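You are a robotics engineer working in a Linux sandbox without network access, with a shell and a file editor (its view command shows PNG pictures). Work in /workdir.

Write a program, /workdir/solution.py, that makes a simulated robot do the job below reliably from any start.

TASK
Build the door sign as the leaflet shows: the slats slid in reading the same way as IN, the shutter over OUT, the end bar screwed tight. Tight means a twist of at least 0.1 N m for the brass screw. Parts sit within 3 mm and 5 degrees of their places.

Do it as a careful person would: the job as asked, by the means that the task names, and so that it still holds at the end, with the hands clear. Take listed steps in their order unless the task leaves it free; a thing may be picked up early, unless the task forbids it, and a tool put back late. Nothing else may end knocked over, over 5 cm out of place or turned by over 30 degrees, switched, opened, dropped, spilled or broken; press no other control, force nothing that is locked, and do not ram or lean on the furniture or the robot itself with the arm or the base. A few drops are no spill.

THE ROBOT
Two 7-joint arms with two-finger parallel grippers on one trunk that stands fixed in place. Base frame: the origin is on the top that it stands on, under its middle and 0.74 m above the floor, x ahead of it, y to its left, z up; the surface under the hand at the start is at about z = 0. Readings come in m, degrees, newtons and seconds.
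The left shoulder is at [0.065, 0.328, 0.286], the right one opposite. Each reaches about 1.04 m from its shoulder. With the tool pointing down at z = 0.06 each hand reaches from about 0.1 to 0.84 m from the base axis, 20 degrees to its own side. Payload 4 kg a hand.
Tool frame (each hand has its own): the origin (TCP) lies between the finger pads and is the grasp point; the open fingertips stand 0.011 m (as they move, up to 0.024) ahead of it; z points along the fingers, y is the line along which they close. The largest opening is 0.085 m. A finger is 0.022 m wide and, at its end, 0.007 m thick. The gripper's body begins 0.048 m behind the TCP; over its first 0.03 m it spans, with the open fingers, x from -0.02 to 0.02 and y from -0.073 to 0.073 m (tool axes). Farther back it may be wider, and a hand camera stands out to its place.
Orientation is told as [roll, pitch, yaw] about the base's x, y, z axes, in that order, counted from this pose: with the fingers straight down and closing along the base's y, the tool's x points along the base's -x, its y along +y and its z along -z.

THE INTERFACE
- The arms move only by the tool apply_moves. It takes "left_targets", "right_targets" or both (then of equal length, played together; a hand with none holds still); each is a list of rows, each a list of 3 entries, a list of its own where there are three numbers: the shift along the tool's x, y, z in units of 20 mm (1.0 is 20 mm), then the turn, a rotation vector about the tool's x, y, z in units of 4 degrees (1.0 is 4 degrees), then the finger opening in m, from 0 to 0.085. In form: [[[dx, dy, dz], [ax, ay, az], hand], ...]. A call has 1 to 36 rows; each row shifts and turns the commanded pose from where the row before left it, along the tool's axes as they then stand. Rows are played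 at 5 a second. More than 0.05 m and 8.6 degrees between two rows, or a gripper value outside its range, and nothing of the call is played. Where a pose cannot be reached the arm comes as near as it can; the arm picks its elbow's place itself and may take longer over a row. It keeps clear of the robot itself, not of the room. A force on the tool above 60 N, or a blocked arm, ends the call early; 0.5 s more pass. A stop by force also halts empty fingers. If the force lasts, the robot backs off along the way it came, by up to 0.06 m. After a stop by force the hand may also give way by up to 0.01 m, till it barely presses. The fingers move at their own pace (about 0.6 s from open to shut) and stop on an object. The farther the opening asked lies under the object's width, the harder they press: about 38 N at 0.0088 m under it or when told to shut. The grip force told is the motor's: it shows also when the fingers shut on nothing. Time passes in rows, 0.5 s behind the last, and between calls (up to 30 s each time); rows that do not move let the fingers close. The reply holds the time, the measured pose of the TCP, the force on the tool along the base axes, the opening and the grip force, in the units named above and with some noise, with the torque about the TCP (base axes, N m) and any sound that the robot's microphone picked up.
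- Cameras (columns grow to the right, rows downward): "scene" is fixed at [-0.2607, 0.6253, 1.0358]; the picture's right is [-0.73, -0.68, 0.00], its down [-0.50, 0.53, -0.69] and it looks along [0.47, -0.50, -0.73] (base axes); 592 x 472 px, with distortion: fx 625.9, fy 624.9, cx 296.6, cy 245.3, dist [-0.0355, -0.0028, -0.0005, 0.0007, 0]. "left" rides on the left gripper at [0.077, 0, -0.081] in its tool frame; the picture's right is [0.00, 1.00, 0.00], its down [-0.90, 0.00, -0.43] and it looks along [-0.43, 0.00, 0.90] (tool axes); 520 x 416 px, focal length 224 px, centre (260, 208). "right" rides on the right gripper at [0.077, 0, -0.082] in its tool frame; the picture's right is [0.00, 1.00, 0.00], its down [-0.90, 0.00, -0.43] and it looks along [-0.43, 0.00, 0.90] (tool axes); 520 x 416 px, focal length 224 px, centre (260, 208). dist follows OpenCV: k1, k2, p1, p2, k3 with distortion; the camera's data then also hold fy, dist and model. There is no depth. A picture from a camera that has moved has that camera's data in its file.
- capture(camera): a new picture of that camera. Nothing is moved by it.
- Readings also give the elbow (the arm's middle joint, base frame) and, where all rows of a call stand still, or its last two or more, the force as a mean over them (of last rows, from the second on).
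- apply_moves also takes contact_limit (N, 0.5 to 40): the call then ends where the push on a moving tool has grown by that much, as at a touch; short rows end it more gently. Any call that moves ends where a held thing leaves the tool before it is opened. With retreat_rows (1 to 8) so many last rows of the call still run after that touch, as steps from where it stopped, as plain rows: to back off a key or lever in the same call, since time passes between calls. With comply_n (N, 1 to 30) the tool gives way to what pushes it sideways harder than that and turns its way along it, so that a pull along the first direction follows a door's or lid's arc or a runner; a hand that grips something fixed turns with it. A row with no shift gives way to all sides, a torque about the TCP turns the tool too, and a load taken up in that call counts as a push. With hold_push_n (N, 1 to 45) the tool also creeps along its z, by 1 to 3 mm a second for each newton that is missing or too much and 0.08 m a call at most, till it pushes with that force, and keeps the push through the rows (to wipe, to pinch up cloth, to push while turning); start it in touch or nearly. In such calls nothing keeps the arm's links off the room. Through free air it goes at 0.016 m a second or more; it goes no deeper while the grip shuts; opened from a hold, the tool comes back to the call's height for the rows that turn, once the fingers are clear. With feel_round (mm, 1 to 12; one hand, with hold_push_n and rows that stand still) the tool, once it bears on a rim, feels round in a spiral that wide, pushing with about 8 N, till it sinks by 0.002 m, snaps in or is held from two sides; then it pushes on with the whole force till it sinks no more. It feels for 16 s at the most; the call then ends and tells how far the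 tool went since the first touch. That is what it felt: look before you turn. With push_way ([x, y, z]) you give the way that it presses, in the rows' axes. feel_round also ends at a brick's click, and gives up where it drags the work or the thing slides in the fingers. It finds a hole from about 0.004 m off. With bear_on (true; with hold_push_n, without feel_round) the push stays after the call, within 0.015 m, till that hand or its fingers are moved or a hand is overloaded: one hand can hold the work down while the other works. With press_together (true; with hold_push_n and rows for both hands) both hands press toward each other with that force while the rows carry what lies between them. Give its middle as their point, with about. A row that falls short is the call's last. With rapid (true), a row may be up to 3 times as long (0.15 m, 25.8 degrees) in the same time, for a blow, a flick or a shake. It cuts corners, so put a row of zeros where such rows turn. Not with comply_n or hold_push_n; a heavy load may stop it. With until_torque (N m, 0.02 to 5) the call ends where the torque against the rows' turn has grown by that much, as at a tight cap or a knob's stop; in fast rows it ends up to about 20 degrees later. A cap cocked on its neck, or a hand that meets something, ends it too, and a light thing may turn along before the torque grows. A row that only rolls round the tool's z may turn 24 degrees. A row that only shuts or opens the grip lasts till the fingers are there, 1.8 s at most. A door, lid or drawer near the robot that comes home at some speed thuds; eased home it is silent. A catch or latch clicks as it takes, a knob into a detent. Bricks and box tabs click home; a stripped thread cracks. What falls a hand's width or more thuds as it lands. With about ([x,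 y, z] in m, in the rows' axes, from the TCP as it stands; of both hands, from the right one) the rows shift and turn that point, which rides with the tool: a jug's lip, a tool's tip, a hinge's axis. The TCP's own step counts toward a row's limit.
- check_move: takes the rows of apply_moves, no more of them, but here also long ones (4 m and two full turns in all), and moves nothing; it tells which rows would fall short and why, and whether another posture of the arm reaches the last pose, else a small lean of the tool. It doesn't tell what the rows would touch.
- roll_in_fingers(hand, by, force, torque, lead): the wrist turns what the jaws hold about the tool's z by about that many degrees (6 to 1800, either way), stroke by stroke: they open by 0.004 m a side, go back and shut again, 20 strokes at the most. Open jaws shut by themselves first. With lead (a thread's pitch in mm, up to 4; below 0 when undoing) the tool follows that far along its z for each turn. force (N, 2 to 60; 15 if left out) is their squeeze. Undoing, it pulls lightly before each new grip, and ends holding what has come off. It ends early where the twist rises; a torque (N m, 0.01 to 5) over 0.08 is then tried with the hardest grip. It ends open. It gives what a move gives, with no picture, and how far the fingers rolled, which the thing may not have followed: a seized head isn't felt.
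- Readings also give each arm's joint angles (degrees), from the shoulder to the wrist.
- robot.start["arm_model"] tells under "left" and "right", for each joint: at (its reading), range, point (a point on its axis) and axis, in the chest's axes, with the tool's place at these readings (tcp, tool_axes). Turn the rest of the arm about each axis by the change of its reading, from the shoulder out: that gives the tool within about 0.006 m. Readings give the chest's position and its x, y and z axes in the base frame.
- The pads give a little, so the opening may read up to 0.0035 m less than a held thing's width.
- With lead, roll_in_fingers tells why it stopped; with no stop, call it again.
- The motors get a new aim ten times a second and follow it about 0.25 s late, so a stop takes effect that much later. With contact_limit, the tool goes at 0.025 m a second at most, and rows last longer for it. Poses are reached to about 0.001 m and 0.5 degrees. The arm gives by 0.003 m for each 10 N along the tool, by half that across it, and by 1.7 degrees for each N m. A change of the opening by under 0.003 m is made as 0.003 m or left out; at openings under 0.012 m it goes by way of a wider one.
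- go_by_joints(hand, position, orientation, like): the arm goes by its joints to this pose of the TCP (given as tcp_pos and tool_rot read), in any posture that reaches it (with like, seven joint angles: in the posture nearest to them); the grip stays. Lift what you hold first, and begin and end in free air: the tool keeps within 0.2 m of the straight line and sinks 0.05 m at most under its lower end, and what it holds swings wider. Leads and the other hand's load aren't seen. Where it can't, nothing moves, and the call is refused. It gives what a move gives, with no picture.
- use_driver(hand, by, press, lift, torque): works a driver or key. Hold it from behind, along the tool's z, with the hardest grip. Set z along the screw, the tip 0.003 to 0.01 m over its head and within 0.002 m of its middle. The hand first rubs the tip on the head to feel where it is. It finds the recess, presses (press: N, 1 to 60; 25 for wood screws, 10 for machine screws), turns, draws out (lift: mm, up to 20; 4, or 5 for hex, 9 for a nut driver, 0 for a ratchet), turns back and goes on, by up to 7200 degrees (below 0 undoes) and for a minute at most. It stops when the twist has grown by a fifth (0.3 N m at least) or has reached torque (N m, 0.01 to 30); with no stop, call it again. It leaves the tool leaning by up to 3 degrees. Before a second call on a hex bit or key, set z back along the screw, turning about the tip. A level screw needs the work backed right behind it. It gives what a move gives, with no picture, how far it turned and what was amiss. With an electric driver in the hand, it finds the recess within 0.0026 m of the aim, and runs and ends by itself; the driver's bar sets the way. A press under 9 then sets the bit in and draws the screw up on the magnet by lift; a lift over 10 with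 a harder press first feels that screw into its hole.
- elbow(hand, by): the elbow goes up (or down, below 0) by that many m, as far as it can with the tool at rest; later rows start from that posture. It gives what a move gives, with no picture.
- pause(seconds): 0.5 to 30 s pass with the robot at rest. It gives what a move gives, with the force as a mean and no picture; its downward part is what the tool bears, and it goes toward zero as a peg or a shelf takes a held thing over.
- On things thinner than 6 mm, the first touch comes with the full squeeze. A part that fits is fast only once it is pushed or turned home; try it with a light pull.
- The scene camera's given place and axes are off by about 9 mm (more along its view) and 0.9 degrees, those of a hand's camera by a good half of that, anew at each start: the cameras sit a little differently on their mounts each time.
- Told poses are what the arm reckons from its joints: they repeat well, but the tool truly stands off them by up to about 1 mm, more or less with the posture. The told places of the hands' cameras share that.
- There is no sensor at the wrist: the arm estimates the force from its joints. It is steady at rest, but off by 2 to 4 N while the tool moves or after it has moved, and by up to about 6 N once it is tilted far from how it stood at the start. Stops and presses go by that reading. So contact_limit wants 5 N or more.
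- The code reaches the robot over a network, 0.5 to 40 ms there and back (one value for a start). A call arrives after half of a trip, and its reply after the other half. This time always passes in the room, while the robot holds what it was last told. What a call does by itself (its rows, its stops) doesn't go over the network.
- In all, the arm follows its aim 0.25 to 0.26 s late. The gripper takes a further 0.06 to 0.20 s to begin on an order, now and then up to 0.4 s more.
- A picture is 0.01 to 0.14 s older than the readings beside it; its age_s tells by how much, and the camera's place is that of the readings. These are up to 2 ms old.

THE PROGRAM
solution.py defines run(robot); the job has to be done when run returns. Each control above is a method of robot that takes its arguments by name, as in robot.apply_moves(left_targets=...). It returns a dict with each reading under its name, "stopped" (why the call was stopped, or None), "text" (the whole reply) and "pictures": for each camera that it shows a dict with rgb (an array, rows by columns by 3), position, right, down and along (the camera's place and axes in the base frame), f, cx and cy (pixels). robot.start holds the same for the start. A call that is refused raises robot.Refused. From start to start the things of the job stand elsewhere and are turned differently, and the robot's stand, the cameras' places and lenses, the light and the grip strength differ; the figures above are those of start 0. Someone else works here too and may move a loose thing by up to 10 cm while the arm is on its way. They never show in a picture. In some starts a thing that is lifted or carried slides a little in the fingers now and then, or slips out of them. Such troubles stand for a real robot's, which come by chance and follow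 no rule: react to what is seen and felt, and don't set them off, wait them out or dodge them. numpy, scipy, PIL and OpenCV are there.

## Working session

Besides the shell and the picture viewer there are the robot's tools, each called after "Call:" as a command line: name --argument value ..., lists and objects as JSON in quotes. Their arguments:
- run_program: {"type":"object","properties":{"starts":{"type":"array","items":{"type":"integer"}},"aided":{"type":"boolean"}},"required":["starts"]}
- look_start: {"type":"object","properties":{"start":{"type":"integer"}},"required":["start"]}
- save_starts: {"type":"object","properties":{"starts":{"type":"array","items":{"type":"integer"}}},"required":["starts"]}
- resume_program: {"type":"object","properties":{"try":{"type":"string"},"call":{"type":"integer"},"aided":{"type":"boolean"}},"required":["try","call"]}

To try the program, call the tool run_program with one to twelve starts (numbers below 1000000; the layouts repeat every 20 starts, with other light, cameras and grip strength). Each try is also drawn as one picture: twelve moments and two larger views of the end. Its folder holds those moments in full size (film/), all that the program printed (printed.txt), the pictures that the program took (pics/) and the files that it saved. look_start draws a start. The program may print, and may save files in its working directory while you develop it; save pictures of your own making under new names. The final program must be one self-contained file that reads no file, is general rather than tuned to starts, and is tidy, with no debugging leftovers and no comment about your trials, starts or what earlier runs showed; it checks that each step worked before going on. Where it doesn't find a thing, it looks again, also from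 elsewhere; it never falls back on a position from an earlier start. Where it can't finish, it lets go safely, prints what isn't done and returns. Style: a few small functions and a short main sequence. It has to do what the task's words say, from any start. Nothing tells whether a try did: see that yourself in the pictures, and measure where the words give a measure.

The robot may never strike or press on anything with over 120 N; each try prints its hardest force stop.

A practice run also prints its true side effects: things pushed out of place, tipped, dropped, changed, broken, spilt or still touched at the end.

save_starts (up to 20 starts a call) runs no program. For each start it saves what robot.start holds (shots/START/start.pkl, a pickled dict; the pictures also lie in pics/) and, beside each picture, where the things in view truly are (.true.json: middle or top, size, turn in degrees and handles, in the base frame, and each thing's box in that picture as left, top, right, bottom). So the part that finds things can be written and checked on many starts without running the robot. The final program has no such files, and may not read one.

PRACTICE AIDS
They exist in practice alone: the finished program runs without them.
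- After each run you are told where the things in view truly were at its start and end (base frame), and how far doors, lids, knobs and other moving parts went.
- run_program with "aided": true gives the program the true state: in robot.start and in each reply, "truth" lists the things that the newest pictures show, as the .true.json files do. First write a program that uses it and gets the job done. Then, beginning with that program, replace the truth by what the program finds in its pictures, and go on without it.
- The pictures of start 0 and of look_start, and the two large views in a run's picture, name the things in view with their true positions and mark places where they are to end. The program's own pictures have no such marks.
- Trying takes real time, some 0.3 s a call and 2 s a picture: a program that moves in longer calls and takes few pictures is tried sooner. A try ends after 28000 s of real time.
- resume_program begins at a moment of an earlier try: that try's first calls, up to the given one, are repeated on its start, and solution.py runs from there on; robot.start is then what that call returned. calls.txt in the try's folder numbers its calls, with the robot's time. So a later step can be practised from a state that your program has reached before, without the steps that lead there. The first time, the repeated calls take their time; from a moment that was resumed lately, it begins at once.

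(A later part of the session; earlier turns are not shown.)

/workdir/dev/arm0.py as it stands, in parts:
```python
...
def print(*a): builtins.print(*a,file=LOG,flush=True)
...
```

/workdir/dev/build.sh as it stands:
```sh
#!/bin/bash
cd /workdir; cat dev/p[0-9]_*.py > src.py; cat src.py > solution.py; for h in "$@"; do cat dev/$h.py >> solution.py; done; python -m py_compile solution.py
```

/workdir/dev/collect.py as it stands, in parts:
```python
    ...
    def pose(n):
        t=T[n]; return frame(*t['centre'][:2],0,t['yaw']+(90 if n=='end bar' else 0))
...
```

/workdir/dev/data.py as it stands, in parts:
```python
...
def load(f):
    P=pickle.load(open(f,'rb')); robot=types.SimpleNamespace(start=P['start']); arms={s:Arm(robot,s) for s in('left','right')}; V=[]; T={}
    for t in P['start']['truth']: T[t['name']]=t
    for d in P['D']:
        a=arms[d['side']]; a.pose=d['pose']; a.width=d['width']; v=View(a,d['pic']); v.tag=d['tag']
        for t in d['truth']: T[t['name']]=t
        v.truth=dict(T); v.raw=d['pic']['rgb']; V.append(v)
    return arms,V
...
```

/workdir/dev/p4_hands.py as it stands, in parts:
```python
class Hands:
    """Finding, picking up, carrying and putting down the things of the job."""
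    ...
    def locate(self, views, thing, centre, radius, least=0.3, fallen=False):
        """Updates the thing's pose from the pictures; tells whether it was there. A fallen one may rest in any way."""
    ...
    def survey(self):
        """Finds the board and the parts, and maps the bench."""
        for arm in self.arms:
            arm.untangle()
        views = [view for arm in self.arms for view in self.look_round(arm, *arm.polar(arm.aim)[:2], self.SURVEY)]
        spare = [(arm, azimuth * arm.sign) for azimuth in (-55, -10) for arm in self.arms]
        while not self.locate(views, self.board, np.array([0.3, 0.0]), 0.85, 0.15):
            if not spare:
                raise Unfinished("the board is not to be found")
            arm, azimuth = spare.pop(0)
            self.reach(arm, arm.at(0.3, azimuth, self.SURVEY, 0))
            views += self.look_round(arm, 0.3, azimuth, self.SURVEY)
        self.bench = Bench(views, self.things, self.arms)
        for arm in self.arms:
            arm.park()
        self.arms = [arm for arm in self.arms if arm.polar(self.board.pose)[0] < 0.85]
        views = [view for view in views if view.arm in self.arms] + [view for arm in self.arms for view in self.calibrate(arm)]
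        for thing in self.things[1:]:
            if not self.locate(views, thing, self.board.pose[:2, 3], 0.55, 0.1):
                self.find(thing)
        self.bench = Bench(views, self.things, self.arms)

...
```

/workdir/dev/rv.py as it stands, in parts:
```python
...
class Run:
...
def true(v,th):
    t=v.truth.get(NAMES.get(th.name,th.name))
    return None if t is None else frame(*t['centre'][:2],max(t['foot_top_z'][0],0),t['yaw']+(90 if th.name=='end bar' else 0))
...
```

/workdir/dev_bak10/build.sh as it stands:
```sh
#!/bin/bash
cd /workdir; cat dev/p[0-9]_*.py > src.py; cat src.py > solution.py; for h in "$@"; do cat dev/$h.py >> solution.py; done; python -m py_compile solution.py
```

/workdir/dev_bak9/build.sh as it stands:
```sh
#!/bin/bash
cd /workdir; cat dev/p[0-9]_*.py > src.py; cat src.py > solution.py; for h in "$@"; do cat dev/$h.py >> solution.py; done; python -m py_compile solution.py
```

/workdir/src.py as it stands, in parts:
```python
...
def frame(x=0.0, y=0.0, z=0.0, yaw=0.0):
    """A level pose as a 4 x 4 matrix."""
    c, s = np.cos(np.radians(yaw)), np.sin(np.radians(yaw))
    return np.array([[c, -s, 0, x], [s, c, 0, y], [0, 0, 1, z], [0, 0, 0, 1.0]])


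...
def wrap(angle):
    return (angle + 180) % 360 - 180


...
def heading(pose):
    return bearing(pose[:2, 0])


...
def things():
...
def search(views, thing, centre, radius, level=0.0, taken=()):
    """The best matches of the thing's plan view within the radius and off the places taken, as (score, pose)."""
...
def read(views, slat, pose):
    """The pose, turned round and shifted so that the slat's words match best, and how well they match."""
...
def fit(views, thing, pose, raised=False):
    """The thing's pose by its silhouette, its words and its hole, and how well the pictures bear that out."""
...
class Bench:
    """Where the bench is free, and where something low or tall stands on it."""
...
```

```bash
cd /workdir; cat dev/p5_job.py
```

```text
def nose_depth(board, slat, pose, track):
    """How far the slat's nose lies under the rails of the track; below 0 if it does not."""
    local = np.linalg.inv(board.pose) @ pose
    x, y, z = min(moved(local, [[slat.low[0], 0, 0], [slat.high[0], 0, 0]]), key=lambda end: end[0])
    return MOUTH - x if abs(y - track) < 0.004 and abs(z - FACE) < 0.005 and abs(local[1, 0]) < 0.1 else -1.0


def start_in_track(hands, slat, track, lift):
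    """Sets the slat's nose squarely under the rails and lets go, or else lays the slat aside again."""
    half, board = slat.high[0], hands.board
    depth = min(0.03, half / 2)
    arm, place = hands.fetch(slat, [[frame(MOUTH + 0.006 + half, track, FACE + lift) @ slat.grips[0]]])
    mouth = arm.tool_for(board.pose @ place)
    if arm.slide(frame(z=0.005) @ mouth, 0.01):
        arm.slide(mouth, 0.002)
    nose = [-half * place[0, 0], 0, 0]
    sag = moved(board.pose @ place, nose) - moved(arm.pose @ arm.held, nose)
    if arm.stopped or sag[2] < -0.0016:
        return hands.put_aside(arm)
    inward = 0.006 + depth
    for _ in range(3):
        arm.slide(frame(*sag) @ arm.tool_for(board.pose @ frame(-inward) @ place), 0.004)
        if hands.dropped(arm):
            return
        view, pose = hands.look(arm), arm.pose @ arm.held
        if not (hands.follow([view]) and hands.steady(arm, view) and nose_depth(board, slat, pose, track) > 0.009):
            arm.slide(frame(z=-0.001) @ arm.aim)
            arm.slide(frame(*board.pose[:2, 0] * (depth + 0.015)) @ arm.aim, 0.004)
            if not hands.follow([hands.look(arm)]) or nose_depth(board, slat, arm.pose @ arm.held, track) < 0.003:
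                hands.put_aside(arm)
                hands.inspect(HOLE, 0)
                return
            break
        if abs(pose[:2, 0] @ board.pose[:2, 1]) < 0.025:
            break
        inward = 0.008 + nose_depth(board, slat, pose, track)
    slat.pose = arm.pose @ arm.held
    arm.release()
    arm.rise(0.06)


def push_home(hands, slat, track, gap):
    """Pushes the slat with the shut fingers over the gap to the closed end, until the bare track begins where it should."""
    home, board = CLOSED_END + 2 * slat.high[0], hands.board
    for _ in range(3):
        arm, start, _ = hands.easiest([board.pose @ frame(home + gap + 0.019, track, FACE + 0.0035 + fingertip(0), yaw) @ pointing() for yaw in (180, 0)])
        hands.reach(arm, frame(z=0.03) @ start, 0.0)
        if arm.slide(start, 0.005, contact_limit=8):
            arm.slide(frame(*board.pose[:2, 0] * -(gap + 0.0105)) @ start, 0.007)
            arm.slide(frame(*board.pose[:2, 0] * 0.005) @ arm.aim)
        view, xs = hands.inspect(home, track), np.arange(home - 0.008, home + 0.008, 0.0005)
        plane = board.pose @ frame(0, track, FACE + 0.007)
        bare = sum(chart([view], colour, plane, xs, np.arange(-0.007, 0.0071, 0.001)).mean(0) for colour in ("wood", "green"))
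        if -0.003 < xs[(bare > 0.5).argmax()] - home < 0.0036:
            return
    raise Unfinished("the " + slat.name + " does not go home")


def slide_in(hands, slat, track):
    for lift in (0.0005, 0.0005, 0.001, 0.0, 0.001, 0.0005):
        start_in_track(hands, slat, track, lift)
        depth = nose_depth(hands.board, slat, slat.pose, track)
        if depth > 0.003:
            slat.fitted, slat.pose = True, None
            return push_home(hands, slat, track, MOUTH - depth - CLOSED_END)
    raise Unfinished("the " + slat.name + " does not enter its track")


def lift_out(hands, bar):
    """Takes a bar that lies wrongly in its pocket by its end, one finger down in the shutter's track, and lays it aside."""
    bar.pose = hands.board.pose @ frame(HOLE, 0, POCKET_FLOOR, 90)
    arm, pose, _ = hands.easiest([hands.board.pose @ frame(HOLE, -TRACK, FACE + 0.001 + fingertip(0.02), yaw) @ pointing() for yaw in (90, -90)])
    hands.reach(arm, frame(z=0.04) @ pose, 0.04)
    if not arm.slide(pose, 0.004, contact_limit=8):
        arm.slide(frame(z=0.002) @ arm.aim)
    arm.grip(0.0)
    arm.load, arm.held = bar, np.linalg.inv(arm.pose) @ bar.pose
    hands.put_aside(arm)


def roll_over(hands, arm, bar):
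    """Sets the bar down tilted past its edge, so that it comes to lie on its next side."""
    def tools(spot):
        return arm.tool_for(spot), arm.tool_for(spot @ frame(yaw=90) @ pitch(51) @ frame(-bar.width / 2, yaw=-90))

    bar.pose = footprint(arm.pose @ arm.held)
    spot = min(hands.bench.spots(bar)[:300], key=lambda spot: max(0.5, *(hands.bench.effort(arm, tool, bar) for tool in tools(spot))))
    upright, tilted = tools(spot)
    if hands.carry(arm, upright):
        arm.slide(frame(z=0.008) @ tilted, 0.02)
        arm.slide(frame(z=-0.002) @ tilted, 0.001, contact_limit=5)
        arm.grip(bar.width + 0.004)
        arm.load, bar.pose = None, spot
        arm.slide(arm.aim @ frame(z=-0.04), 0.005)
        arm.slide(frame(z=0.08) @ upright)
        hands.find(bar)
    hands.put_aside(arm)


def lower_bar(hands, bar):
    """Lowers the bar to the mouth of its pocket, the fingertips just above the slats, and lets go, or else lays it aside again."""
    arm, place = hands.bring(bar, [[frame(HOLE, 0, FACE, 90) @ grip] for grip in bar.grips], POCKET_FLOOR)
    if arm.load and dark_spot(arm.reference, arm.reference.tool @ arm.held @ frame(z=bar.top)) is None:
        roll_over(hands, arm, bar)
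    if arm.load:
        goal = arm.tool_for(hands.board.pose @ place)
        goal[2, 3] = SLAT_TOP + 0.0008 + fingertip(bar.width)
        arm.slide(frame(z=0.014) @ goal, 0.01)
        error = (goal - frame(z=-0.014) @ arm.pose)[:3, 3]
        arm.slide(frame(*error[:2] * 0.7) @ goal, 0.002, contact_limit=6)
        if not hands.dropped(arm) and np.linalg.norm((arm.pose - goal)[:2, 3]) < 0.0015 and arm.pose[2, 3] < goal[2, 3] + 0.003:
            bar.pose = arm.pose @ arm.held
            arm.release()
        hands.put_aside(arm)


def set_bar(hands, bar):
    for _ in range(30):
        local = np.linalg.inv(hands.board.pose @ frame(HOLE)) @ bar.pose
        if abs(local[0, 3]) > 0.008 or abs(local[1, 3]) > 0.02 or abs(local[0, 0]) > 0.2:
            lower_bar(hands, bar)
            continue
        hole = dark_spot(hands.inspect(HOLE, 0), hands.board.pose @ frame(HOLE, 0, BAR_TOP))
        if hole is not None and abs(hands.feel(0.04) - BAR_TOP) < 0.0015:
            bar.fitted, bar.pose = True, None
            return
        lift_out(hands, bar)
    raise Unfinished("the end bar is not in its pocket")


def stand_screw(hands, screw):
    """Drops the screw into the bar's hole, feeling for it before letting go."""
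    offsets = [(0, 0), (2, 0), (-2, 0), (0, 2), (0, -2), (2, 2), (-2, -2), (2, -2), (-2, 2), (4, 0), (-4, 0)]
    for _ in range(5):
        arm, place = hands.fetch(screw, [[frame(HOLE, 0, BAR_TOP, yaw) @ SCREW_STANDING @ SCREW_GRIP] for yaw in range(90, 271, 30)], BAR_TOP)
        rim = arm.tool_for(hands.board.pose @ place)
        arm.travel(frame(z=0.012) @ rim)
        for offset in offsets:
            aim = frame(*moved(frame(yaw=heading(rim)), [*offset, 0]) / 1000) @ rim
            arm.slide(frame(z=0.003) @ aim, 0.004)
            arm.slide(frame(z=-0.0085) @ aim, 0.002, contact_limit=6)
            entered = arm.pose[2, 3] < rim[2, 3] - 0.005
            if entered or arm.width < screw.width - 0.003:
                break
            arm.slide(frame(z=0.004) @ arm.aim)
        if entered or arm.width < screw.width - 0.003:
            arm.release()
            arm.rise(0.1)
            hands.inspect(HOLE, 0)
            if 0.029 < hands.feel(0.04) < 0.037:
                screw.fitted, screw.pose = True, None
                return
            screw.pose = hands.board.pose @ frame(HOLE)
            hands.find(screw)
        else:
            hands.put_aside(arm)
    raise Unfinished("the screw is not in its hole")


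def straddle(hands):
    """Sets the open fingers on the bar on both sides of the screw's head, clear of the slat's end; returns the arm."""
    for _ in range(3):
        arm, pose, _ = hands.easiest([hands.board.pose @ frame(HOLE + 0.006, 0, BAR_TOP + fingertip(0.02), yaw) @ pointing() for yaw in (0, 180)])
        hands.reach(arm, frame(z=0.03) @ pose, 0.02)
        if arm.slide(frame(z=0.004) @ pose, 0.005, contact_limit=8):
            arm.slide(frame(z=-0.003) @ pose, 0.001, contact_limit=5)
        if abs(arm.pose[2, 3] - pose[2, 3]) < 0.0015:
            return arm
        hands.inspect(HOLE, 0)
    raise Unfinished("the fingers do not get to the screw's head")


def roll_down(hands):
    """Rolls the screw between the fingertips, which pass just above the slats, until it resists or sinks out of their reach."""
    arm, stalls = straddle(hands), 0
    start = arm.at(*arm.polar(hands.board.pose @ frame(HOLE))[:2], arm.pose[2, 3] + 0.0021, 90)
    arm.slide(frame(z=0.004) @ arm.aim)
    for _ in range(20):
        arm.travel(frame(z=0.001) @ start)
        arm.slide(start)
        arm.note(hands.robot.roll_in_fingers(hand=arm.side, by=180, force=15, torque=0.08))
        arm.aim, arm.adrift = arm.pose, True
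        stalls += arm.reply["fingers rolled"] < 30
        if stalls == 2:
            break
    hands.inspect(HOLE, 0)


def gauge_tip(hands, arm, place):
    """Touches the bench with the screwdriver and looks at its tip, to learn how it now sits in the fingers."""
    touch = arm.tool_for(hands.board.pose @ place)
    arm.slide(frame(z=0.042) @ touch)
    arm.slide(frame(z=0.014) @ touch, 0.01)
    missed = arm.slide(frame(z=-0.008) @ touch, 0.002, contact_limit=8)
    bottom = arm.pose[2, 3]
    arm.slide(frame(z=0.01) @ arm.aim, 0.005)
    if hands.dropped(arm) or missed:
        return False
    tip = arm.pose @ arm.held @ DRIVER_LYING
    bit = dark_spot(hands.look(arm), frame(*tip[:2, 3], arm.pose[2, 3] - bottom, heading(arm.pose)) @ frame(-0.003), 0.003)
    if bit is not None:
        seen = bit @ frame(0.003)
        seen[:3, :3] = Rotation.align_vectors([(seen - arm.pose)[:3, 3]], [(tip - arm.pose)[:3, 3]])[0].as_matrix() @ tip[:3, :3]
        arm.held = np.linalg.inv(arm.pose) @ seen @ np.linalg.inv(DRIVER_LYING)
    return bit is not None


def stroke(hands, arm, axis):
    """Gives the screw a quarter turn; True once it is so tight that it takes the board along, which needs 0.2 N m."""
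    def tool(height, turn):
        return arm.tool_for(axis @ frame(0, 0, height, turn) @ DRIVER_STANDING)

    before, tight, twists = heading(hands.board.pose), False, [0.0]
    arm.slide(tool(0.037, SWING), 0.005)
    arm.slide(tool(0.024, SWING), 0.001, contact_limit=8)
    height = max((arm.pose @ arm.held @ DRIVER_LYING)[2, 3] - 0.0028, 0.0245)
    for turn in range(SWING - 8, -SWING - 1, -8):
        arm.play([tool(height, turn + 4), tool(height, turn)])
        if arm.stopped or not hands.follow([hands.look(arm)]):
            break
        twists.append(arm.reply[arm.side + "_moment"][2])
        tight = wrap(before - heading(hands.board.pose)) > 6 or np.mean(twists[-2:]) > 0.65
        if tight:
            break
    arm.play([tool(height + 0.001, turn + 3), tool(height + 0.003, turn + 5)])
    arm.slide(tool(0.042, turn + 5), 0.003)
    return tight


def drive(hands, arm, place):
    """Works the screwdriver, looking at its tip and at the screw's head before each stroke; tells whether the screw got tight."""
    for _ in range(8):
        if not gauge_tip(hands, arm, place):
            break
        axis = frame(*moved(hands.board.pose, [HOLE, 0, 0]), heading(arm.aim) - SWING)
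        arm.slide(arm.lifted(arm.aim, 0.042), 0.01)
        arm.slide(arm.tool_for(axis @ frame(0, 0, 0.042, SWING) @ frame(0, 0.015) @ DRIVER_STANDING), 0.02)
        view = hands.look(arm)
        if hands.dropped(arm) or not hands.follow([view]):
            break
        head = dark_spot(view, frame(*moved(hands.board.pose, [HOLE, 0, 0.028]), heading(axis)), 0.0052, "cold light")
        if head is None:
            break
        if stroke(hands, arm, head @ frame(z=-0.028)):
            return True
    return False


def tighten(hands, driver):
    ways = [[frame(0.14, 0.02, 0, yaw + SWING), *(frame(HOLE, 0, 0.03, yaw + turn) for turn in range(-SWING, SWING + 1, 16))]
            for yaw in range(0, 360, 15)]
    for _ in range(6):
        arm, place = hands.fetch(driver, np.array(ways) @ DRIVER_STANDING @ DRIVER_GRIP)
        tight = drive(hands, arm, place)
        if arm.load and not hands.dropped(arm):
            hands.lay(arm, driver.pose)
            hands.put_aside(arm)
        hands.inspect(HOLE, 0)
        if tight and abs(hands.feel(0.037) - 0.03) < 0.0015:
            return
    raise Unfinished("the screw does not get tight")


def put_back(hands, thing):
    for _ in range(8):
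        effort, arm, grip, home = hands.shift(thing, [thing.home])
        if effort > 6:
            break
        if alike(thing.pose, home):
            if hands.approach(arm, thing, grip):
                return
        elif hands.pick(arm, thing, grip):
            hands.lay(arm, home)
            hands.put_aside(arm)
    raise Unfinished("the " + thing.name + " is not back in its place")


def run(robot):
    hands = Hands(robot)
    _, name, hours, shutter, bar, screw, driver = hands.things
    steps = [("find the parts", hands.survey),
             ("make room at the board's mouth", hands.clear_lane),
             ("slide in the name slat", lambda: slide_in(hands, name, TRACK)),
             ("slide in the hours slat", lambda: slide_in(hands, hours, 0.0)),
             ("slide the shutter over OUT", lambda: slide_in(hands, shutter, -TRACK)),
             ("set the end bar", lambda: set_bar(hands, bar)),
             ("put in the screw", lambda: stand_screw(hands, screw)),
             ("run the screw down", lambda: roll_down(hands)),
             ("tighten the screw", lambda: tighten(hands, driver)),
             ("make sure that the shutter still covers OUT", lambda: push_home(hands, shutter, -TRACK, 0.012)),
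             ("put the screwdriver back", lambda: put_back(hands, driver))]
    try:
        while steps:
            steps[0][1]()
            steps.pop(0)
    except (Unfinished, robot.Refused) as reason:
        print(f"Stopped: {reason}. Not done:", ", ".join(what for what, _ in steps))
    hands.withdraw()
```

```bash
cd /workdir; cat dev/log.py; cat dev/x4.py; cat dev/sum.sh; cat /tmp/sv.py; cat /tmp/b.py; cat dev/rv.py
```

```text
import builtins, pickle, time, traceback
import types as _types
_J = open('joints.txt', 'w'); _ARMS = []
_L = open('log.txt', 'w'); _T = {}; _N = [0]; _D = [0]; _V = []; _H = []; _NOW = [0]
_NAMES = {'board': 'door sign board', 'screw': 'brass screw', 'screwdriver': 'cross screwdriver'}
def log(*a): builtins.print('%4d %4.0f' % (_N[0], _NOW[0]), ' ' * _D[0], *a, file=_L, flush=True)
def _p(p): return '(%.1f,%.1f,%.1f,%.1f%s)' % (*p[:3, 3] * 1e3, heading(p), ' p%.0f' % np.degrees(np.arcsin(p[2, 0])) if abs(p[2, 0]) > .02 else '')
def _s(x):
    if isinstance(x, (Thing,)): return x.name
    if isinstance(x, Arm): return x.side[0].upper()
    if isinstance(x, View): return 'v%d' % x.n
    if isinstance(x, Hands): return ''
    if isinstance(x, np.ndarray): return _p(x) if x.shape == (4, 4) else '' if x.size > 20 else str(np.round(x, 3).tolist())
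    if isinstance(x, (float, np.floating)): return '%.4g' % x
    if isinstance(x, (list, tuple)): return '[' + ','.join(map(_s, x)) + ']' if len(x) < 5 else '[%d]' % len(x)
    return '' if callable(x) else str(x)
def _true(th):
    t = _T.get(_NAMES.get(th.name, th.name))
    if t: return frame(*t['centre'], t['yaw'] + (90 if th.name == 'end bar' else 0))
def _err(th):
    T = _true(th)
    if T is None or th.pose is None: return '' if th.pose is None else _p(th.pose)
    d = np.linalg.inv(th.pose @ frame(.011 * (th.top < .005))) @ T
    return _p(th.pose) + ' true' + _p(d) + (' standing' if th.top > .02 else ' facedown' if th.face_down else '') + ' tilt%s' % _T[_NAMES.get(th.name, th.name)].get('tilt')
def _wrap(owner, name, enter=True, extra=None):
    f = getattr(owner, name) if owner else globals()[name]
    def g(*a, **k):
        head = name + ' ' + ' '.join(_s(x) for x in a)
        if enter: log(head)
        _D[0] += 1
        try: r = f(*a, **k)
        finally: _D[0] -= 1
        if r is not None or extra: log(name if enter else head, '->', _s(r), extra(*a) if extra else '')
        return r
    setattr(owner, name, g) if owner else globals().__setitem__(name, g)
def _inboard():
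    B = _true(_H[0].board)
    return '' if B is None else ' '.join(th.name[:2] + _p(np.linalg.inv(frame(*B[:2, 3], 0, heading(B))) @ _true(th)) for th in _H[0].things[1:] if _true(th) is not None and np.linalg.norm((_true(th) - B)[:2, 3]) < .17)
def _tru(arm):
    r = arm.reply; s = ' Fz%.0f Mz%.2f tip%.1f' % (r[arm.side + '_ft_force'][2], r[arm.side + '_moment'][2], (arm.pose @ arm.held @ DRIVER_LYING)[2, 3] * 1e3)
    if 'brass screw' not in _T: return s
    B = _T['door sign board']; S = _T['brass screw']; D = _T['cross screwdriver']
    return s + ' screw %.0f z%.0f foot %.0f' % (wrap(S['yaw'] - B['yaw']), S['centre'][2] * 1e3, D['foot_top_z'][0] * 1e3)
def _heldtrue(h, arm, v):
    T = _true(arm.load); P = arm.pose @ arm.held
    return (_s([screw_length(v) * 1e3, screw_length(arm.reference) * 1e3]) if arm.load.name == 'screw' else '') + str(np.round(creep(arm.reference, v, arm.load, arm.held), 2).tolist()) + ('' if T is None else ' true' + _p(np.linalg.inv(P) @ T) + ' tilt %s' % _T[_NAMES.get(arm.load.name, arm.load.name)].get('tilt'))
_wrap(Hands, 'close_on', False, lambda h, a, *r: 'w%.1f f%.1f' % (a.width * 1e3, a.reply[a.side + '_gripper_force']))
for _n in ('survey', 'find', 'pick', 'carry', 'lay', 'turn_over', 'bring', 'feel', 'clear_lane', 'shove'): _wrap(Hands, _n)
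_wrap(Hands, 'inspect', False, lambda *a: _inboard())
_wrap(Hands, 'calibrate', True, lambda h, a: _s(a.mount * 1e3) + _err(h.board))
_wrap(Hands, 'locate', False, lambda h, v, th, *a: _err(th))
_wrap(Hands, 'confirm', False, lambda h, v, th: 's%.2f ' % _SH[-1] + _err(th))
_wrap(Hands, 'follow', False, lambda h, v: 's%.2f ' % max(_SH[-8:]) + _err(h.board) + (_tru(v[0].arm) if v[0].arm.load is h.things[6] else ''))
_wrap(Hands, 'steady', False, _heldtrue)
_wrap(Hands, 'shift', False)
_wrap(Arm, 'untangle', False, lambda a: a.side)
_anchor = Arm.anchor
def _anchor2(a):
    q = a.reply[a.side + '_joint angles']
    if abs(q[2]) > 45 or q[5] < 0: log('posture', a.side, np.round(q).astype(int).tolist())
    _anchor(a)
Arm.anchor = _anchor2
_pa = Hands.put_aside
def _pa2(h, arm, *a):
    if arm.load: log('put_aside', arm.load.name)
    return _pa(h, arm, *a)
Hands.put_aside = _pa2
_route = Bench.route
def _route2(b, arm, goal):
    r = _route(b, arm, goal)
    if r[0].any() or r[1]: log('route', _s(r))
    return r
Bench.route = _route2
for _n in ('start_in_track', 'push_home', 'set_bar', 'lower_bar', 'lift_out', 'stand_screw', 'tighten', 'roll_down', 'roll_over', 'gauge_tip', 'drive', 'stroke', 'put_back'): _wrap(None, _n)
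_hole = dark_spot
def dark_spot(v, p, *a):
    r = _hole(v, p, *a); log('hole', _s(v), None if r is None else _s((np.linalg.inv(p) @ r)[:2, 3] * 1e3)); return r
_SH = []; _refine = refine
def refine(*a, **k):
    r = _refine(*a, **k); _SH.append(r[1]); return r
_look = Hands.look
def _look2(h, arm):
    v = _look(h, arm); v.n = _N[0]
    _V.append(dict(n=v.n, side=arm.side, pose=arm.pose, width=arm.width, mount=arm.mount, lever=arm.lever, held=arm.held, load=arm.load and arm.load.name, truth=dict(_T), poses={t.name: t.pose for t in h.things}))
    pickle.dump(_V, open('views.pkl', 'wb')); return v
Hands.look = _look2
_init = Hands.__init__
def _init2(h, robot): _init(h, robot); _H.append(h); _ARMS.extend(h.arms)
Hands.__init__ = _init2
_play = Arm.play
def _near(arm, poses):
    L, M = _T.get('leaflet'), _T.get('mug'); worst = {}
    for P in poses:
        pts = moved(P, HAND_SHAPE[:, :3]); rad = HAND_SHAPE[:, 3]
        if arm.load: c = moved(P @ arm.held, arm.load.corners); pts = np.vstack([pts, c]); rad = np.append(rad, np.zeros(len(c)))
        if L:
            x, y, z = moved(np.linalg.inv(frame(*L['centre'][:2], 0, L['yaw'])), pts).T
            out = np.array([abs(x) - .21, (-(y + .0965) + .44 * z) * .915, z - .265])
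            d = np.where(out.max(0) < 0, out.max(0), np.linalg.norm(np.maximum(out, 0), axis=0)) - rad
            worst['leaflet'] = min(worst.get('leaflet', (1,)), (d.min(), int(d.argmin())))
        if M:
            out = np.array([np.linalg.norm(pts[:, :2] - M['centre'][:2], axis=1) - .055, pts[:, 2] - .095])
            d = np.linalg.norm(np.maximum(out, 0), axis=0) - rad
            worst['mug'] = min(worst.get('mug', (1,)), (d.min(), int(d.argmin())))
    for k, v in worst.items():
        if v[0] < .015: log('NEAR', k, '%.0f' % (v[0] * 1e3), 'point', v[1], _p(poses[-1]))
def _play2(arm, poses, **k):
    _near(arm, poses)
    n0 = _N[0]; r = _play(arm, poses, **k)
    if not r and 'torque' in str(arm.stopped): log('firm', 'w%.1f' % (arm.width * 1e3), arm.reply[arm.side + '_gripper_force'], arm.reply[arm.side + '_moment'][2])
    elif not r and 'as much as was asked' in str(arm.stopped): log('touch', arm.side[0], _s(np.round((arm.pose - poses[-1])[:3, 3] * 1e3, 1)), 'tip %.1f' % ((arm.pose[2, 3] - fingertip(arm.width)) * 1e3), 'w%.1f' % (arm.width * 1e3))
    elif not r: log('!', arm.side[0], 'wanted', _p(poses[-1]), 'at', _p(arm.pose), 'w%.1f' % (arm.width * 1e3), arm.stopped, np.round(arm.reply[arm.side + '_joint angles']).astype(int).tolist() if not arm.stopped else '')
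    return r
Arm.play = _play2
class _Robot:
    def __init__(self, robot): self.r, self.start, self.Refused = robot, robot.start, robot.Refused
    def __getattr__(self, name):
        def call(**k):
            r = getattr(self.r, name)(**k); _N[0] += 1; _NOW[0] = r.get('time', _NOW[0])
            for t in r.get('truth') or (): _T[t['name']] = t
            for side in ('left', 'right'):
                if side + '_targets' in k or k.get('hand') == side:
                    A = [a for a in _ARMS if a.side == side]; P = None
                    if A:
                        b = _types.SimpleNamespace(side=side); Arm.note(b, r); P = b.pose; e = r[side + '_elbow'][:2] - A[0].base; w = moved(P, [0, 0, -HAND])[:2] - A[0].base; q = A[0].joints(P)
                        builtins.print(_N[0], side[0], name[:5], len(k.get(side + '_targets', ())), np.round(r[side + '_joint angles']).astype(int).tolist(), None if q is None else np.round(q).astype(int).tolist(), 'R%.0f dev%.0f lat%.0f' % (np.linalg.norm(e) * 1e3, wrap(bearing(e) - bearing(w)), (w[0] * e[1] - w[1] * e[0]) / np.linalg.norm(w) * 1e3), _p(P), file=_J, flush=True)
            for side in ('left', 'right') if 'leaflet' in _T and 'left_elbow' in r else ():
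                L = _T.setdefault('wall', _T['leaflet']); gap = .1035 - moved(np.linalg.inv(frame(*L['centre'][:2], 0, L['yaw'])), r[side + '_elbow'])[1]
                if gap < .12 and name != 'capture': log('WALL', side, '%.0f' % (gap * 1e3), np.round(r[side + '_joint angles']).astype(int).tolist())
            if name == 'elbow': log('elbow', k['hand'], np.round(r[k['hand'] + '_joint angles']).astype(int).tolist(), r['stopped'] or '')
            if name == 'roll_in_fingers': log('roll', r.get('fingers rolled'), 'xyz', r[k['hand'] + '_tcp_pos'], 'q7', r[k['hand'] + '_joint angles'][6], r['stopped'] or '', *[l for l in r['text'].split('\n') if 'sound' in l][:3])
            return r
        return call
_run = run
def run(robot):
    for t in robot.start.get('truth') or (): _T[t['name']] = t
    try: _run(_Robot(robot))
    except Exception: log(traceback.format_exc()); raise
    log('END', _inboard())


def run(robot):
    for t in robot.start.get('truth') or (): _T[t['name']] = t
    h = Hands(_Robot(robot)); L, R = h.arms
    for a in h.arms: a.untangle()
    L.park()
    up = frame(z=0.03)
    for start, goal, bow in [(frame(.1646, .2496, .096, -30) @ pointing(), frame(.174, .244, .11, 150) @ pointing(50), [0, -8, 0, 0, 0]),
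                             (R.at(.28, 57, .22, -90), frame(.412, .212, .108, 150) @ pointing(55), [.05, 0, 0, 0, 0]),
                             (R.at(.5, 40, .15, 100), R.at(.62, 55, .11, -30, 55), [0, 0, 0, 0, 0]),
                             (R.at(.6, 55, .11, 60, 55), R.at(.45, 60, .2, -60, -32), [0, 0, 0, 0, 0])]:
        s = up @ start
        R.jump(s, R.joints(s).tolist())
        builtins.print('---', file=_J)
        R.travel(up @ goal, np.array(bow))
#!/bin/bash
# sum.sh PREFIX : event counts per run
for r in /workdir/runs/$1*; do f=$r/log.txt; printf "%s calls %s" $(basename $r) $(tail -1 $f | awk '{print $1}'); for k in "left the tool" " find  " " shift  " " shove  " "roll_over  " "turn_over  " "lift_out  " " start_in_track  " " stroke  " " drive  " "put_aside" "steady .*False" "close_on .*False" " elbow " " ! "; do printf " | %s %s" "$(echo $k | cut -c1-8)" $(grep -c -E "$k" $f); done; echo; done
import sys; sys.path.insert(0,'/workdir/dev'); sys.path.insert(0,'/tmp')
from rv import *
from b import parts
def survey_views(R):
    k=next((i for i,v in enumerate(R.V) if v['poses']['name slat'] is not None),len(R.V))
    views=[R[v['n']] for v in R.V[:k]]
    last={}
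    for v in R.V[k:k+400]:
        last.setdefault(v['side'],v['mount'])
    for v in views: v.arm.mount=last.get(v.arm.side,v.arm.mount)
    return [v for v in views if v.arm.side in last or True],R.V[min(k,len(R.V)-1)]
if __name__=='__main__':
  R=Run('065_start124'); views,_=survey_views(R); s=things()[5]; T=true(views[-1],s)
  for v in views: 
    if v.arm.side=='left': v.arm.mount=np.array([-3.879, 0.835, -4.664, -5.856, -3.838, -4.185])/1e3
  print(len(views),T[:2,3])
  for sc,p in search(views,s,T[:2,3],.55): print(sc,p[:2,3],heading(p),[fit(views,s,g)[1] for g in p@np.array([frame(),*s.doubts])] if np.linalg.norm((p-T)[:2,3])<.03 else '')
  ims=[]
  for v in views:
    u=v.project(T[:3,3]).astype(int)
    if 15<u[0]<505 and 15<u[1]<400:
        im=v.raw[u[1]-15:u[1]+15,u[0]-15:u[0]+15,::-1]; c=np.dstack([v.colour('brass')[u[1]-15:u[1]+15,u[0]-15:u[0]+15]*255]*3).astype(np.uint8)
        ims.append(label(cv2.resize(np.vstack([im,c]),None,fx=6,fy=6,interpolation=0),'%d %s %.2f c%d'%(v.n,v.arm.side[0],np.linalg.norm(v.camera()[0]-T[:3,3]),v.clear[u[1],u[0]])))
  sheet(ims,8)
import sys; sys.path.insert(0,'/workdir/dev')
from rv import *
def parts(views,thing,pose,level=0):
    step=.002; ticks=np.arange(-.14,.14,step)
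    P=[(thing.colour, thing.solids)] + [(colour, [mark]) for colour, mark in thing.marks]
    bench,*layers=[chart(views,c,pose@frame(z=thing.top),ticks,ticks) for c,_ in [('bench',0)]+P]
    masks=np.zeros((len(P),len(ticks),len(ticks)),np.float32)
    for m,(_,solids) in zip(masks,P):
        for pts in solids: fill(m,(pts[:,:2]-ticks[0])/step)
    gap=cv2.distanceTransform((1-masks[0]).astype(np.uint8),cv2.DIST_L2,3)*step
    ring=(gap>.004)&(gap<.013)
    return np.round([np.minimum(1-layers[0],bench)[ring].mean()]+[l[m>0].mean() for l,m in zip(layers,masks)],2), np.dstack([bench,layers[0],layers[1] if len(layers)>1 else 0*bench])
if __name__=='__main__':
  for d in sorted(glob.glob('/workdir/runs/06[45]*')):
    R=Run(os.path.basename(d)); views=[R[v['n']] for v in R.V[:6]]
    b=things()[0]; T=true(views[-1],b)
    out=[]
    for score,rough in search(views,b,np.array([.3,0]),.85)[:4]:
        e=np.linalg.inv(T)@rough
        if np.linalg.norm(e[:2,3])>.06 or not out: out.append('%.2f%s %s'%(score,'*' if np.linalg.norm(e[:2,3])<.03 else '',parts(views,b,rough)[0].astype(float).round(2).tolist()))
    print(d[-3:],' | '.join(out),flush=True)
import pickle,glob,sys,types,json,os
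sys.path.insert(0,'/workdir')
from src import *
np.set_printoptions(suppress=True,precision=1,linewidth=200)
NAMES={'board':'door sign board','screw':'brass screw','screwdriver':'cross screwdriver'}
class Run:
    def __init__(s,name):
        s.dir='/workdir/runs/'+name; s.V=pickle.load(open(s.dir+'/views.pkl','rb'))
        s.files=[f for f in sorted(glob.glob(s.dir+'/pics/*.png'),key=lambda f:int(os.path.basename(f).split('_')[0])) if not os.path.basename(f).startswith('000_')]
        s.files=s.files[-len(s.V):]
        s.index={v['n']:i for i,v in enumerate(s.V)}
    def __getitem__(s,n):
        d=s.V[s.index[n]]; f=s.files[s.index[n]]; assert d['side'] in f
        j=json.load(open(f[:-4]+'.json')); j=j.get('camera',j) if isinstance(j.get('camera'),dict) else j
        j['rgb']=cv2.imread(f)[...,::-1].copy()
        a=types.SimpleNamespace(pose=d['pose'],width=d['width'],mount=d['mount'],lever=d['lever'],held=d['held'],side=d['side'],load=d['load'] and [t for t in things() if t.name==d['load']][0])
        v=View(a,j); v.raw=j['rgb']; v.d=d; v.n=n; v.poses=d['poses']; v.truth=d['truth']; return v
def true(v,th):
    t=v.truth.get(NAMES.get(th.name,th.name))
    return None if t is None else frame(*t['centre'][:2],max(t['foot_top_z'][0],0),t['yaw']+(90 if th.name=='end bar' else 0))
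def draw(v,solids,pose,k=2,span=3,im=None):
    im=cv2.resize(v.raw[...,::-1],None,fx=k,fy=k,interpolation=cv2.INTER_CUBIC) if im is None else im
    pts,nr=outline(v,solids,pose)
    for u in v.project(moved(pose,pts)): cv2.circle(im,tuple(int(x) for x in np.round((u+.5)*k-.5)),0,(0,0,255),-1)
    pts,nr,seen=edges(v,types.SimpleNamespace(solids=solids,marks=()),pose,span); k_=~np.isnan(seen); pts,nr,seen=pts[k_],nr[k_],seen[k_]; u=v.project(moved(pose,pts)); u=u+nr*(seen-(u*nr).sum(1))[:,None]
    for x in u: cv2.circle(im,tuple(int(y) for y in np.round((x+.5)*k-.5)),0,(0,255,0),-1)
    return im
def sheet(ims,cols,out='/tmp/o.png'):
    h=max(i.shape[0] for i in ims); w=max(i.shape[1] for i in ims); rows=-(-len(ims)//cols); S=np.zeros((rows*h,cols*w,3),np.uint8)
    for k,i in enumerate(ims): S[k//cols*h:k//cols*h+i.shape[0],k%cols*w:k%cols*w+i.shape[1]]=i
    cv2.imwrite(out,S)
def label(im,t):
    im=np.ascontiguousarray(im); cv2.putText(im,str(t),(4,16),0,.55,(0,255,255),2); return im
def hands_of(run, n):
    R=Run(run); start=int(run.split('start')[1].split('_')[0])
    first=pickle.load(open('/workdir/shots/%d/start.pkl'%(start%20),'rb'))
    h=Hands(types.SimpleNamespace(start=first))
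    k=next((i for i,v in enumerate(R.V) if v['poses']['screw'] is not None),len(R.V))
    for t in h.things:
        t.pose=R.V[k]['poses'][t.name] if k<len(R.V) else frame(*R.V[-1]['truth'][NAMES.get(t.name,t.name)]['centre'][:2],0,R.V[-1]['truth'][NAMES.get(t.name,t.name)]['yaw']+90*(t.name=='end bar'))
    h.arms=[a for a in h.arms if a.polar(h.board.pose)[0]<.85]
    views=[R[v['n']] for v in R.V[:k] if v['side'] in [a.side for a in h.arms]]
    h.bench=Bench(views,h.things,h.arms)
    last=[v for v in R.V if v['n']<=n][-1]
    if last['poses']['screw'] is not None:
        for t in h.things: t.pose=last['poses'][t.name]; t.fitted=t.pose is None
    return h
def plan_pic(h, extra=(), out='/tmp/o.png'):
    b=h.bench; im=np.dstack([255*(b.low>0)]*3).astype(np.uint8); im[b.tall<0]=(0,0,160); im=cv2.resize(im,None,fx=3,fy=3,interpolation=0)
    px=lambda p:np.round(b.cells(np.array(p))*3).astype(np.int32)
    for t in h.things:
        if t.pose is not None:
            cv2.polylines(im,[cv2.convexHull(px(moved(t.pose,t.box())))],True,(255,0,0),2); cv2.putText(im,t.name[:4],tuple(px(t.pose[:3,3]).tolist()),0,.4,(0,128,0),1)
    for p in moved(h.board.pose,LANE): cv2.circle(im,tuple(px(p).tolist()),1,(0,160,255),-1)
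    for a in h.arms:
        for r in (.05,.25,.71): cv2.circle(im,tuple(px([*a.base,0]).tolist()),int(r/b.STEP*3),(200,0,200),1)
    for P in extra: cv2.polylines(im,[cv2.convexHull(px(moved(P,h.board.box())))],True,(0,200,0),1); cv2.circle(im,tuple(px(moved(P,[.2,0,0])).tolist()),4,(0,200,0),-1)
    im=im[::-1]; cv2.imwrite(out,im[100:950,100:950]); return im
if __name__=='__main__':
    R=Run(sys.argv[1]); k=float(sys.argv[2]); ns=[int(a) for a in sys.argv[3:]]
    sheet([label(cv2.resize(R[n].raw[...,::-1],None,fx=k,fy=k,interpolation=cv2.INTER_CUBIC if k>1 else cv2.INTER_AREA),n) for n in ns],min(len(ns),max(1,int(1600/(520*k)))))
```

```bash
cd /workdir; dev/build.sh log; ls runs | tail -45 | tr '\n' ' '; df -h /workdir | tail -1
cat > /tmp/b2.py <<'E'
import sys; sys.path.insert(0,'/workdir/dev')
from rv import *
for d in sorted(glob.glob('/workdir/runs/06[345]*')):
    try:
        R=Run(os.path.basename(d)); views=[R[v['n']] for v in R.V[:6]]
    except Exception as e: print(d,e); continue
    b=things()[0]; T=true(views[-1],b)
    out=[]
    for score,rough in search(views,b,np.array([.3,0]),.85)[:3]:
        e=np.linalg.inv(T)@rough
        if score<.03: continue
        fs=[fit(views,b,g) for g in rough@np.array([frame(),*b.doubts])]
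        p,s=max(fs,key=lambda f:f[1]); e2=np.linalg.inv(T)@p
        out.append('%.2f%s s%.2f e(%.0f,%.0f,%.0f)'%(score,'*' if np.linalg.norm(e[:2,3])<.03 else '',s,*e2[:2,3]*1e3,heading(e2)))
    print(d[-12:],' | '.join(out),flush=True)
E
timeout 550 python3 /tmp/b2.py
```

```text
056_start1 056_start14 057_start1 058_start1 059_start0 059_start11 059_start12 059_start13 059_start15 059_start16 059_start2 059_start3 059_start4 059_start5 059_start8 059_start9 060_start2 061_start2 062_start4 063_start4 064_start100 064_start101 064_start102 064_start106 064_start107 064_start109 064_start110 064_start114 064_start115 064_start116 064_start118 064_start119 065_start120 065_start122 065_start123 065_start124 065_start125 065_start127 065_start128 065_start131 065_start132 065_start133 065_start136 065_start137 066_start0 /dev/vda        252G  5.2G   77G   7% /
s/063_start4 0.10 s0.06 e(-51,-43,109) | 0.10 s0.21 e(-33,-112,102) | 0.07 s0.08 e(5,-73,143)
064_start100 0.45* s0.38 e(-5,3,-3) | 0.27 s0.37 e(-4,3,-3) | 0.23* s0.38 e(-5,3,-3)
064_start101 0.73* s0.78 e(3,-2,1) | 0.35 s0.78 e(3,-2,1) | 0.23* s0.78 e(3,-2,1)
064_start102 0.50* s0.63 e(3,3,-1) | 0.30* s0.63 e(3,3,-1) | 0.25 s0.22 e(-50,-51,89)
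064_start106 0.58* s0.39 e(5,-3,0) | 0.30* s0.39 e(5,-3,0) | 0.23* s0.34 e(6,-16,3)
064_start107 0.46* s0.46 e(4,-2,-1) | 0.25* s0.46 e(4,-2,-1) | 0.21 s0.32 e(3,-15,2)
064_start109 0.40* s0.40 e(-9,-13,0) | 0.25* s0.40 e(-8,-13,0) | 0.24 s0.19 e(-49,-69,90)
064_start110 0.59* s0.46 e(-0,0,-0) | 0.30 s0.47 e(-0,0,-0) | 0.21* s0.18 e(52,1,-9)
064_start114 0.55* s0.48 e(4,4,0) | 0.30* s0.48 e(4,4,0) | 0.24* s0.49 e(4,4,0)
064_start115 0.60* s0.44 e(-0,-2,-0) | 0.35* s0.44 e(-0,-1,-0) | 0.25 s0.19 e(-49,-57,91)
064_start116 0.67* s0.42 e(2,-4,-0) | 0.39 s0.41 e(2,-4,0) | 0.25* s0.41 e(2,-4,-0)
064_start118 0.56* s0.30 e(-2,1,-0) | 0.34 s0.30 e(-2,1,-0) | 0.26* s0.37 e(4,0,-0)
064_start119 0.48* s0.44 e(-6,-6,-0) | 0.26 s0.44 e(-6,-6,-0) | 0.24 s0.22 e(-6,-16,5)
065_start120 0.59* s0.49 e(-1,-3,1) | 0.28 s0.49 e(-1,-3,1) | 0.23 s0.49 e(-1,-3,1)
065_start122 0.49* s0.44 e(-5,-5,-0) | 0.29* s0.45 e(-5,-5,-0) | 0.24 s0.22 e(-59,-58,89)
065_start123 0.39* s0.48 e(1,3,-0) | 0.22* s0.48 e(1,3,-0) | 0.22 s0.39 e(2,-7,1)
065_start124 0.59* s0.47 e(-1,4,-1) | 0.32 s0.47 e(-1,4,-1) | 0.25* s0.28 e(-0,-6,3)
065_start125 0.26* s0.36 e(10,-12,-2) | 0.20 s0.17 e(16,-24,10) | 0.19* s0.35 e(10,-12,-2)
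065_start127 0.52* s0.40 e(-5,-4,-1) | 0.29 s0.40 e(-5,-4,-1) | 0.24* s0.42 e(-4,-5,0)
065_start128 0.41* s0.35 e(-6,-5,-0) | 0.26 s0.36 e(-5,-5,-0) | 0.23* s0.39 e(-5,-6,-0)
065_start131 0.62* s0.43 e(4,6,1) | 0.35* s0.43 e(4,6,1) | 0.23* s0.20 e(4,-7,9)
065_start132 0.39* s0.47 e(-1,2,0) | 0.26 s0.47 e(-1,2,0) | 0.23* s0.47 e(-1,2,0)
065_start133 0.66* s0.53 e(0,-1,0) | 0.26* s0.53 e(0,-1,0) | 0.23* s0.22 e(3,-10,6)
065_start136 0.64* s0.46 e(0,-0,0) | 0.37 s0.46 e(1,-0,1) | 0.24* s0.43 e(0,-0,0)
065_start137 0.53* s0.41 e(-1,4,0) | 0.31* s0.40 e(-1,4,0) | 0.24* s0.45 e(0,4,0)
```

```bash
cd /workdir; sed -i 's/np.array(\[0.3, 0.0\]), 0.85, 0.15)/np.array([0.3, 0.0]), 0.85, 0.06)/' dev/p4_hands.py; dev/build.sh log
cat > /tmp/sv2.py <<'E'
import sys; sys.path.insert(0,'/workdir/dev'); sys.path.insert(0,'/tmp')
from rv import *
import re
def setup(name):
    R=Run(name); start=int(name.split('start')[1].split('_')[0])
    first=pickle.load(open('/workdir/shots/%d/start.pkl'%(start%20),'rb'))
    h=Hands(types.SimpleNamespace(start=first))
    log=open(R.dir+'/log.txt').read().split('\n')
    cal=[(int(l.split()[0]),l) for l in log if 'calibrate ->' in l]
    if not cal: return None
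    ends=cal[-1][0]
    sides=[{'L':'left','R':'right'}[l.split()[-1]] for l in log if re.search(r'calibrate  [LR]$',l)]
    mounts={s:np.array(eval(re.search(r'(\[-?[\d.]+, [^\]]*\])',l).group(1)))/1e3 for s,(_,l) in zip(sides,cal)}
    allv=[R[v['n']] for v in R.V if v['n']<=ends]
    h.board.pose=true(allv[-1],h.board)
    h.bench=Bench(allv[:6],h.things,h.arms)
    views=[v for v in allv if v.arm.side in mounts]
    for v in views: v.arm.mount=mounts[v.arm.side]
    return h,views
if __name__=='__main__':
  for d in sorted(glob.glob('/workdir/runs/'+sys.argv[1])):
    r=setup(os.path.basename(d))
    if r is None: print(d,'none'); continue
    h,views=r; out=[]
    for th in h.things[1:]:
        ok=h.locate(views,th,h.board.pose[:2,3],.55,.1); T=true(views[-1],th)
        if not ok: out.append(th.name[:6]+' MISSING'); th.pose=T; continue
        e=np.linalg.inv(th.pose@frame(.011*(th.top<.005)))@T
        a=wrap(heading(e)); a=wrap(2*a)/2 if th.symmetry==180 else a
        if np.linalg.norm(e[:2,3])>.005 or abs(a)>8: out.append('%s(%.0f,%.0f,%.0f)'%(th.name[:6]+th.name[-1],*e[:2,3]*1e3,a))
    print(d[-12:],' '.join(out),flush=True)
E
(OMP_NUM_THREADS=1 timeout 560 python3 /tmp/sv2.py '064*' > /tmp/s64.txt 2>&1 &) ; OMP_NUM_THREADS=1 timeout 560 python3 /tmp/sv2.py '065*'; sleep 15; cat /tmp/s64.txt
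```

```text
065_start120 
065_start122 
065_start123 
065_start124 screww(1,-2,-64)
/workdir/runs/065_start125 none
065_start127 screww(-1,0,63)
065_start128 screww(0,-0,-62)
065_start131 screww(1,-1,-63)
065_start132 screww(0,-0,63)
065_start133 
065_start136 screww(1,-1,64)
065_start137 screww(-0,1,62)
064_start100 
064_start101 screww(-0,-0,-64)
064_start102 
064_start106 screww(-1,2,-61)
064_start107 screww(1,1,63)
064_start109 screww(0,1,-63)
064_start110 
064_start114 screww(0,1,67)
064_start115 
064_start116 screww(-0,-1,64)
064_start118 screww(-1,-1,-61)
064_start119 screww(-0,-0,-63)
```

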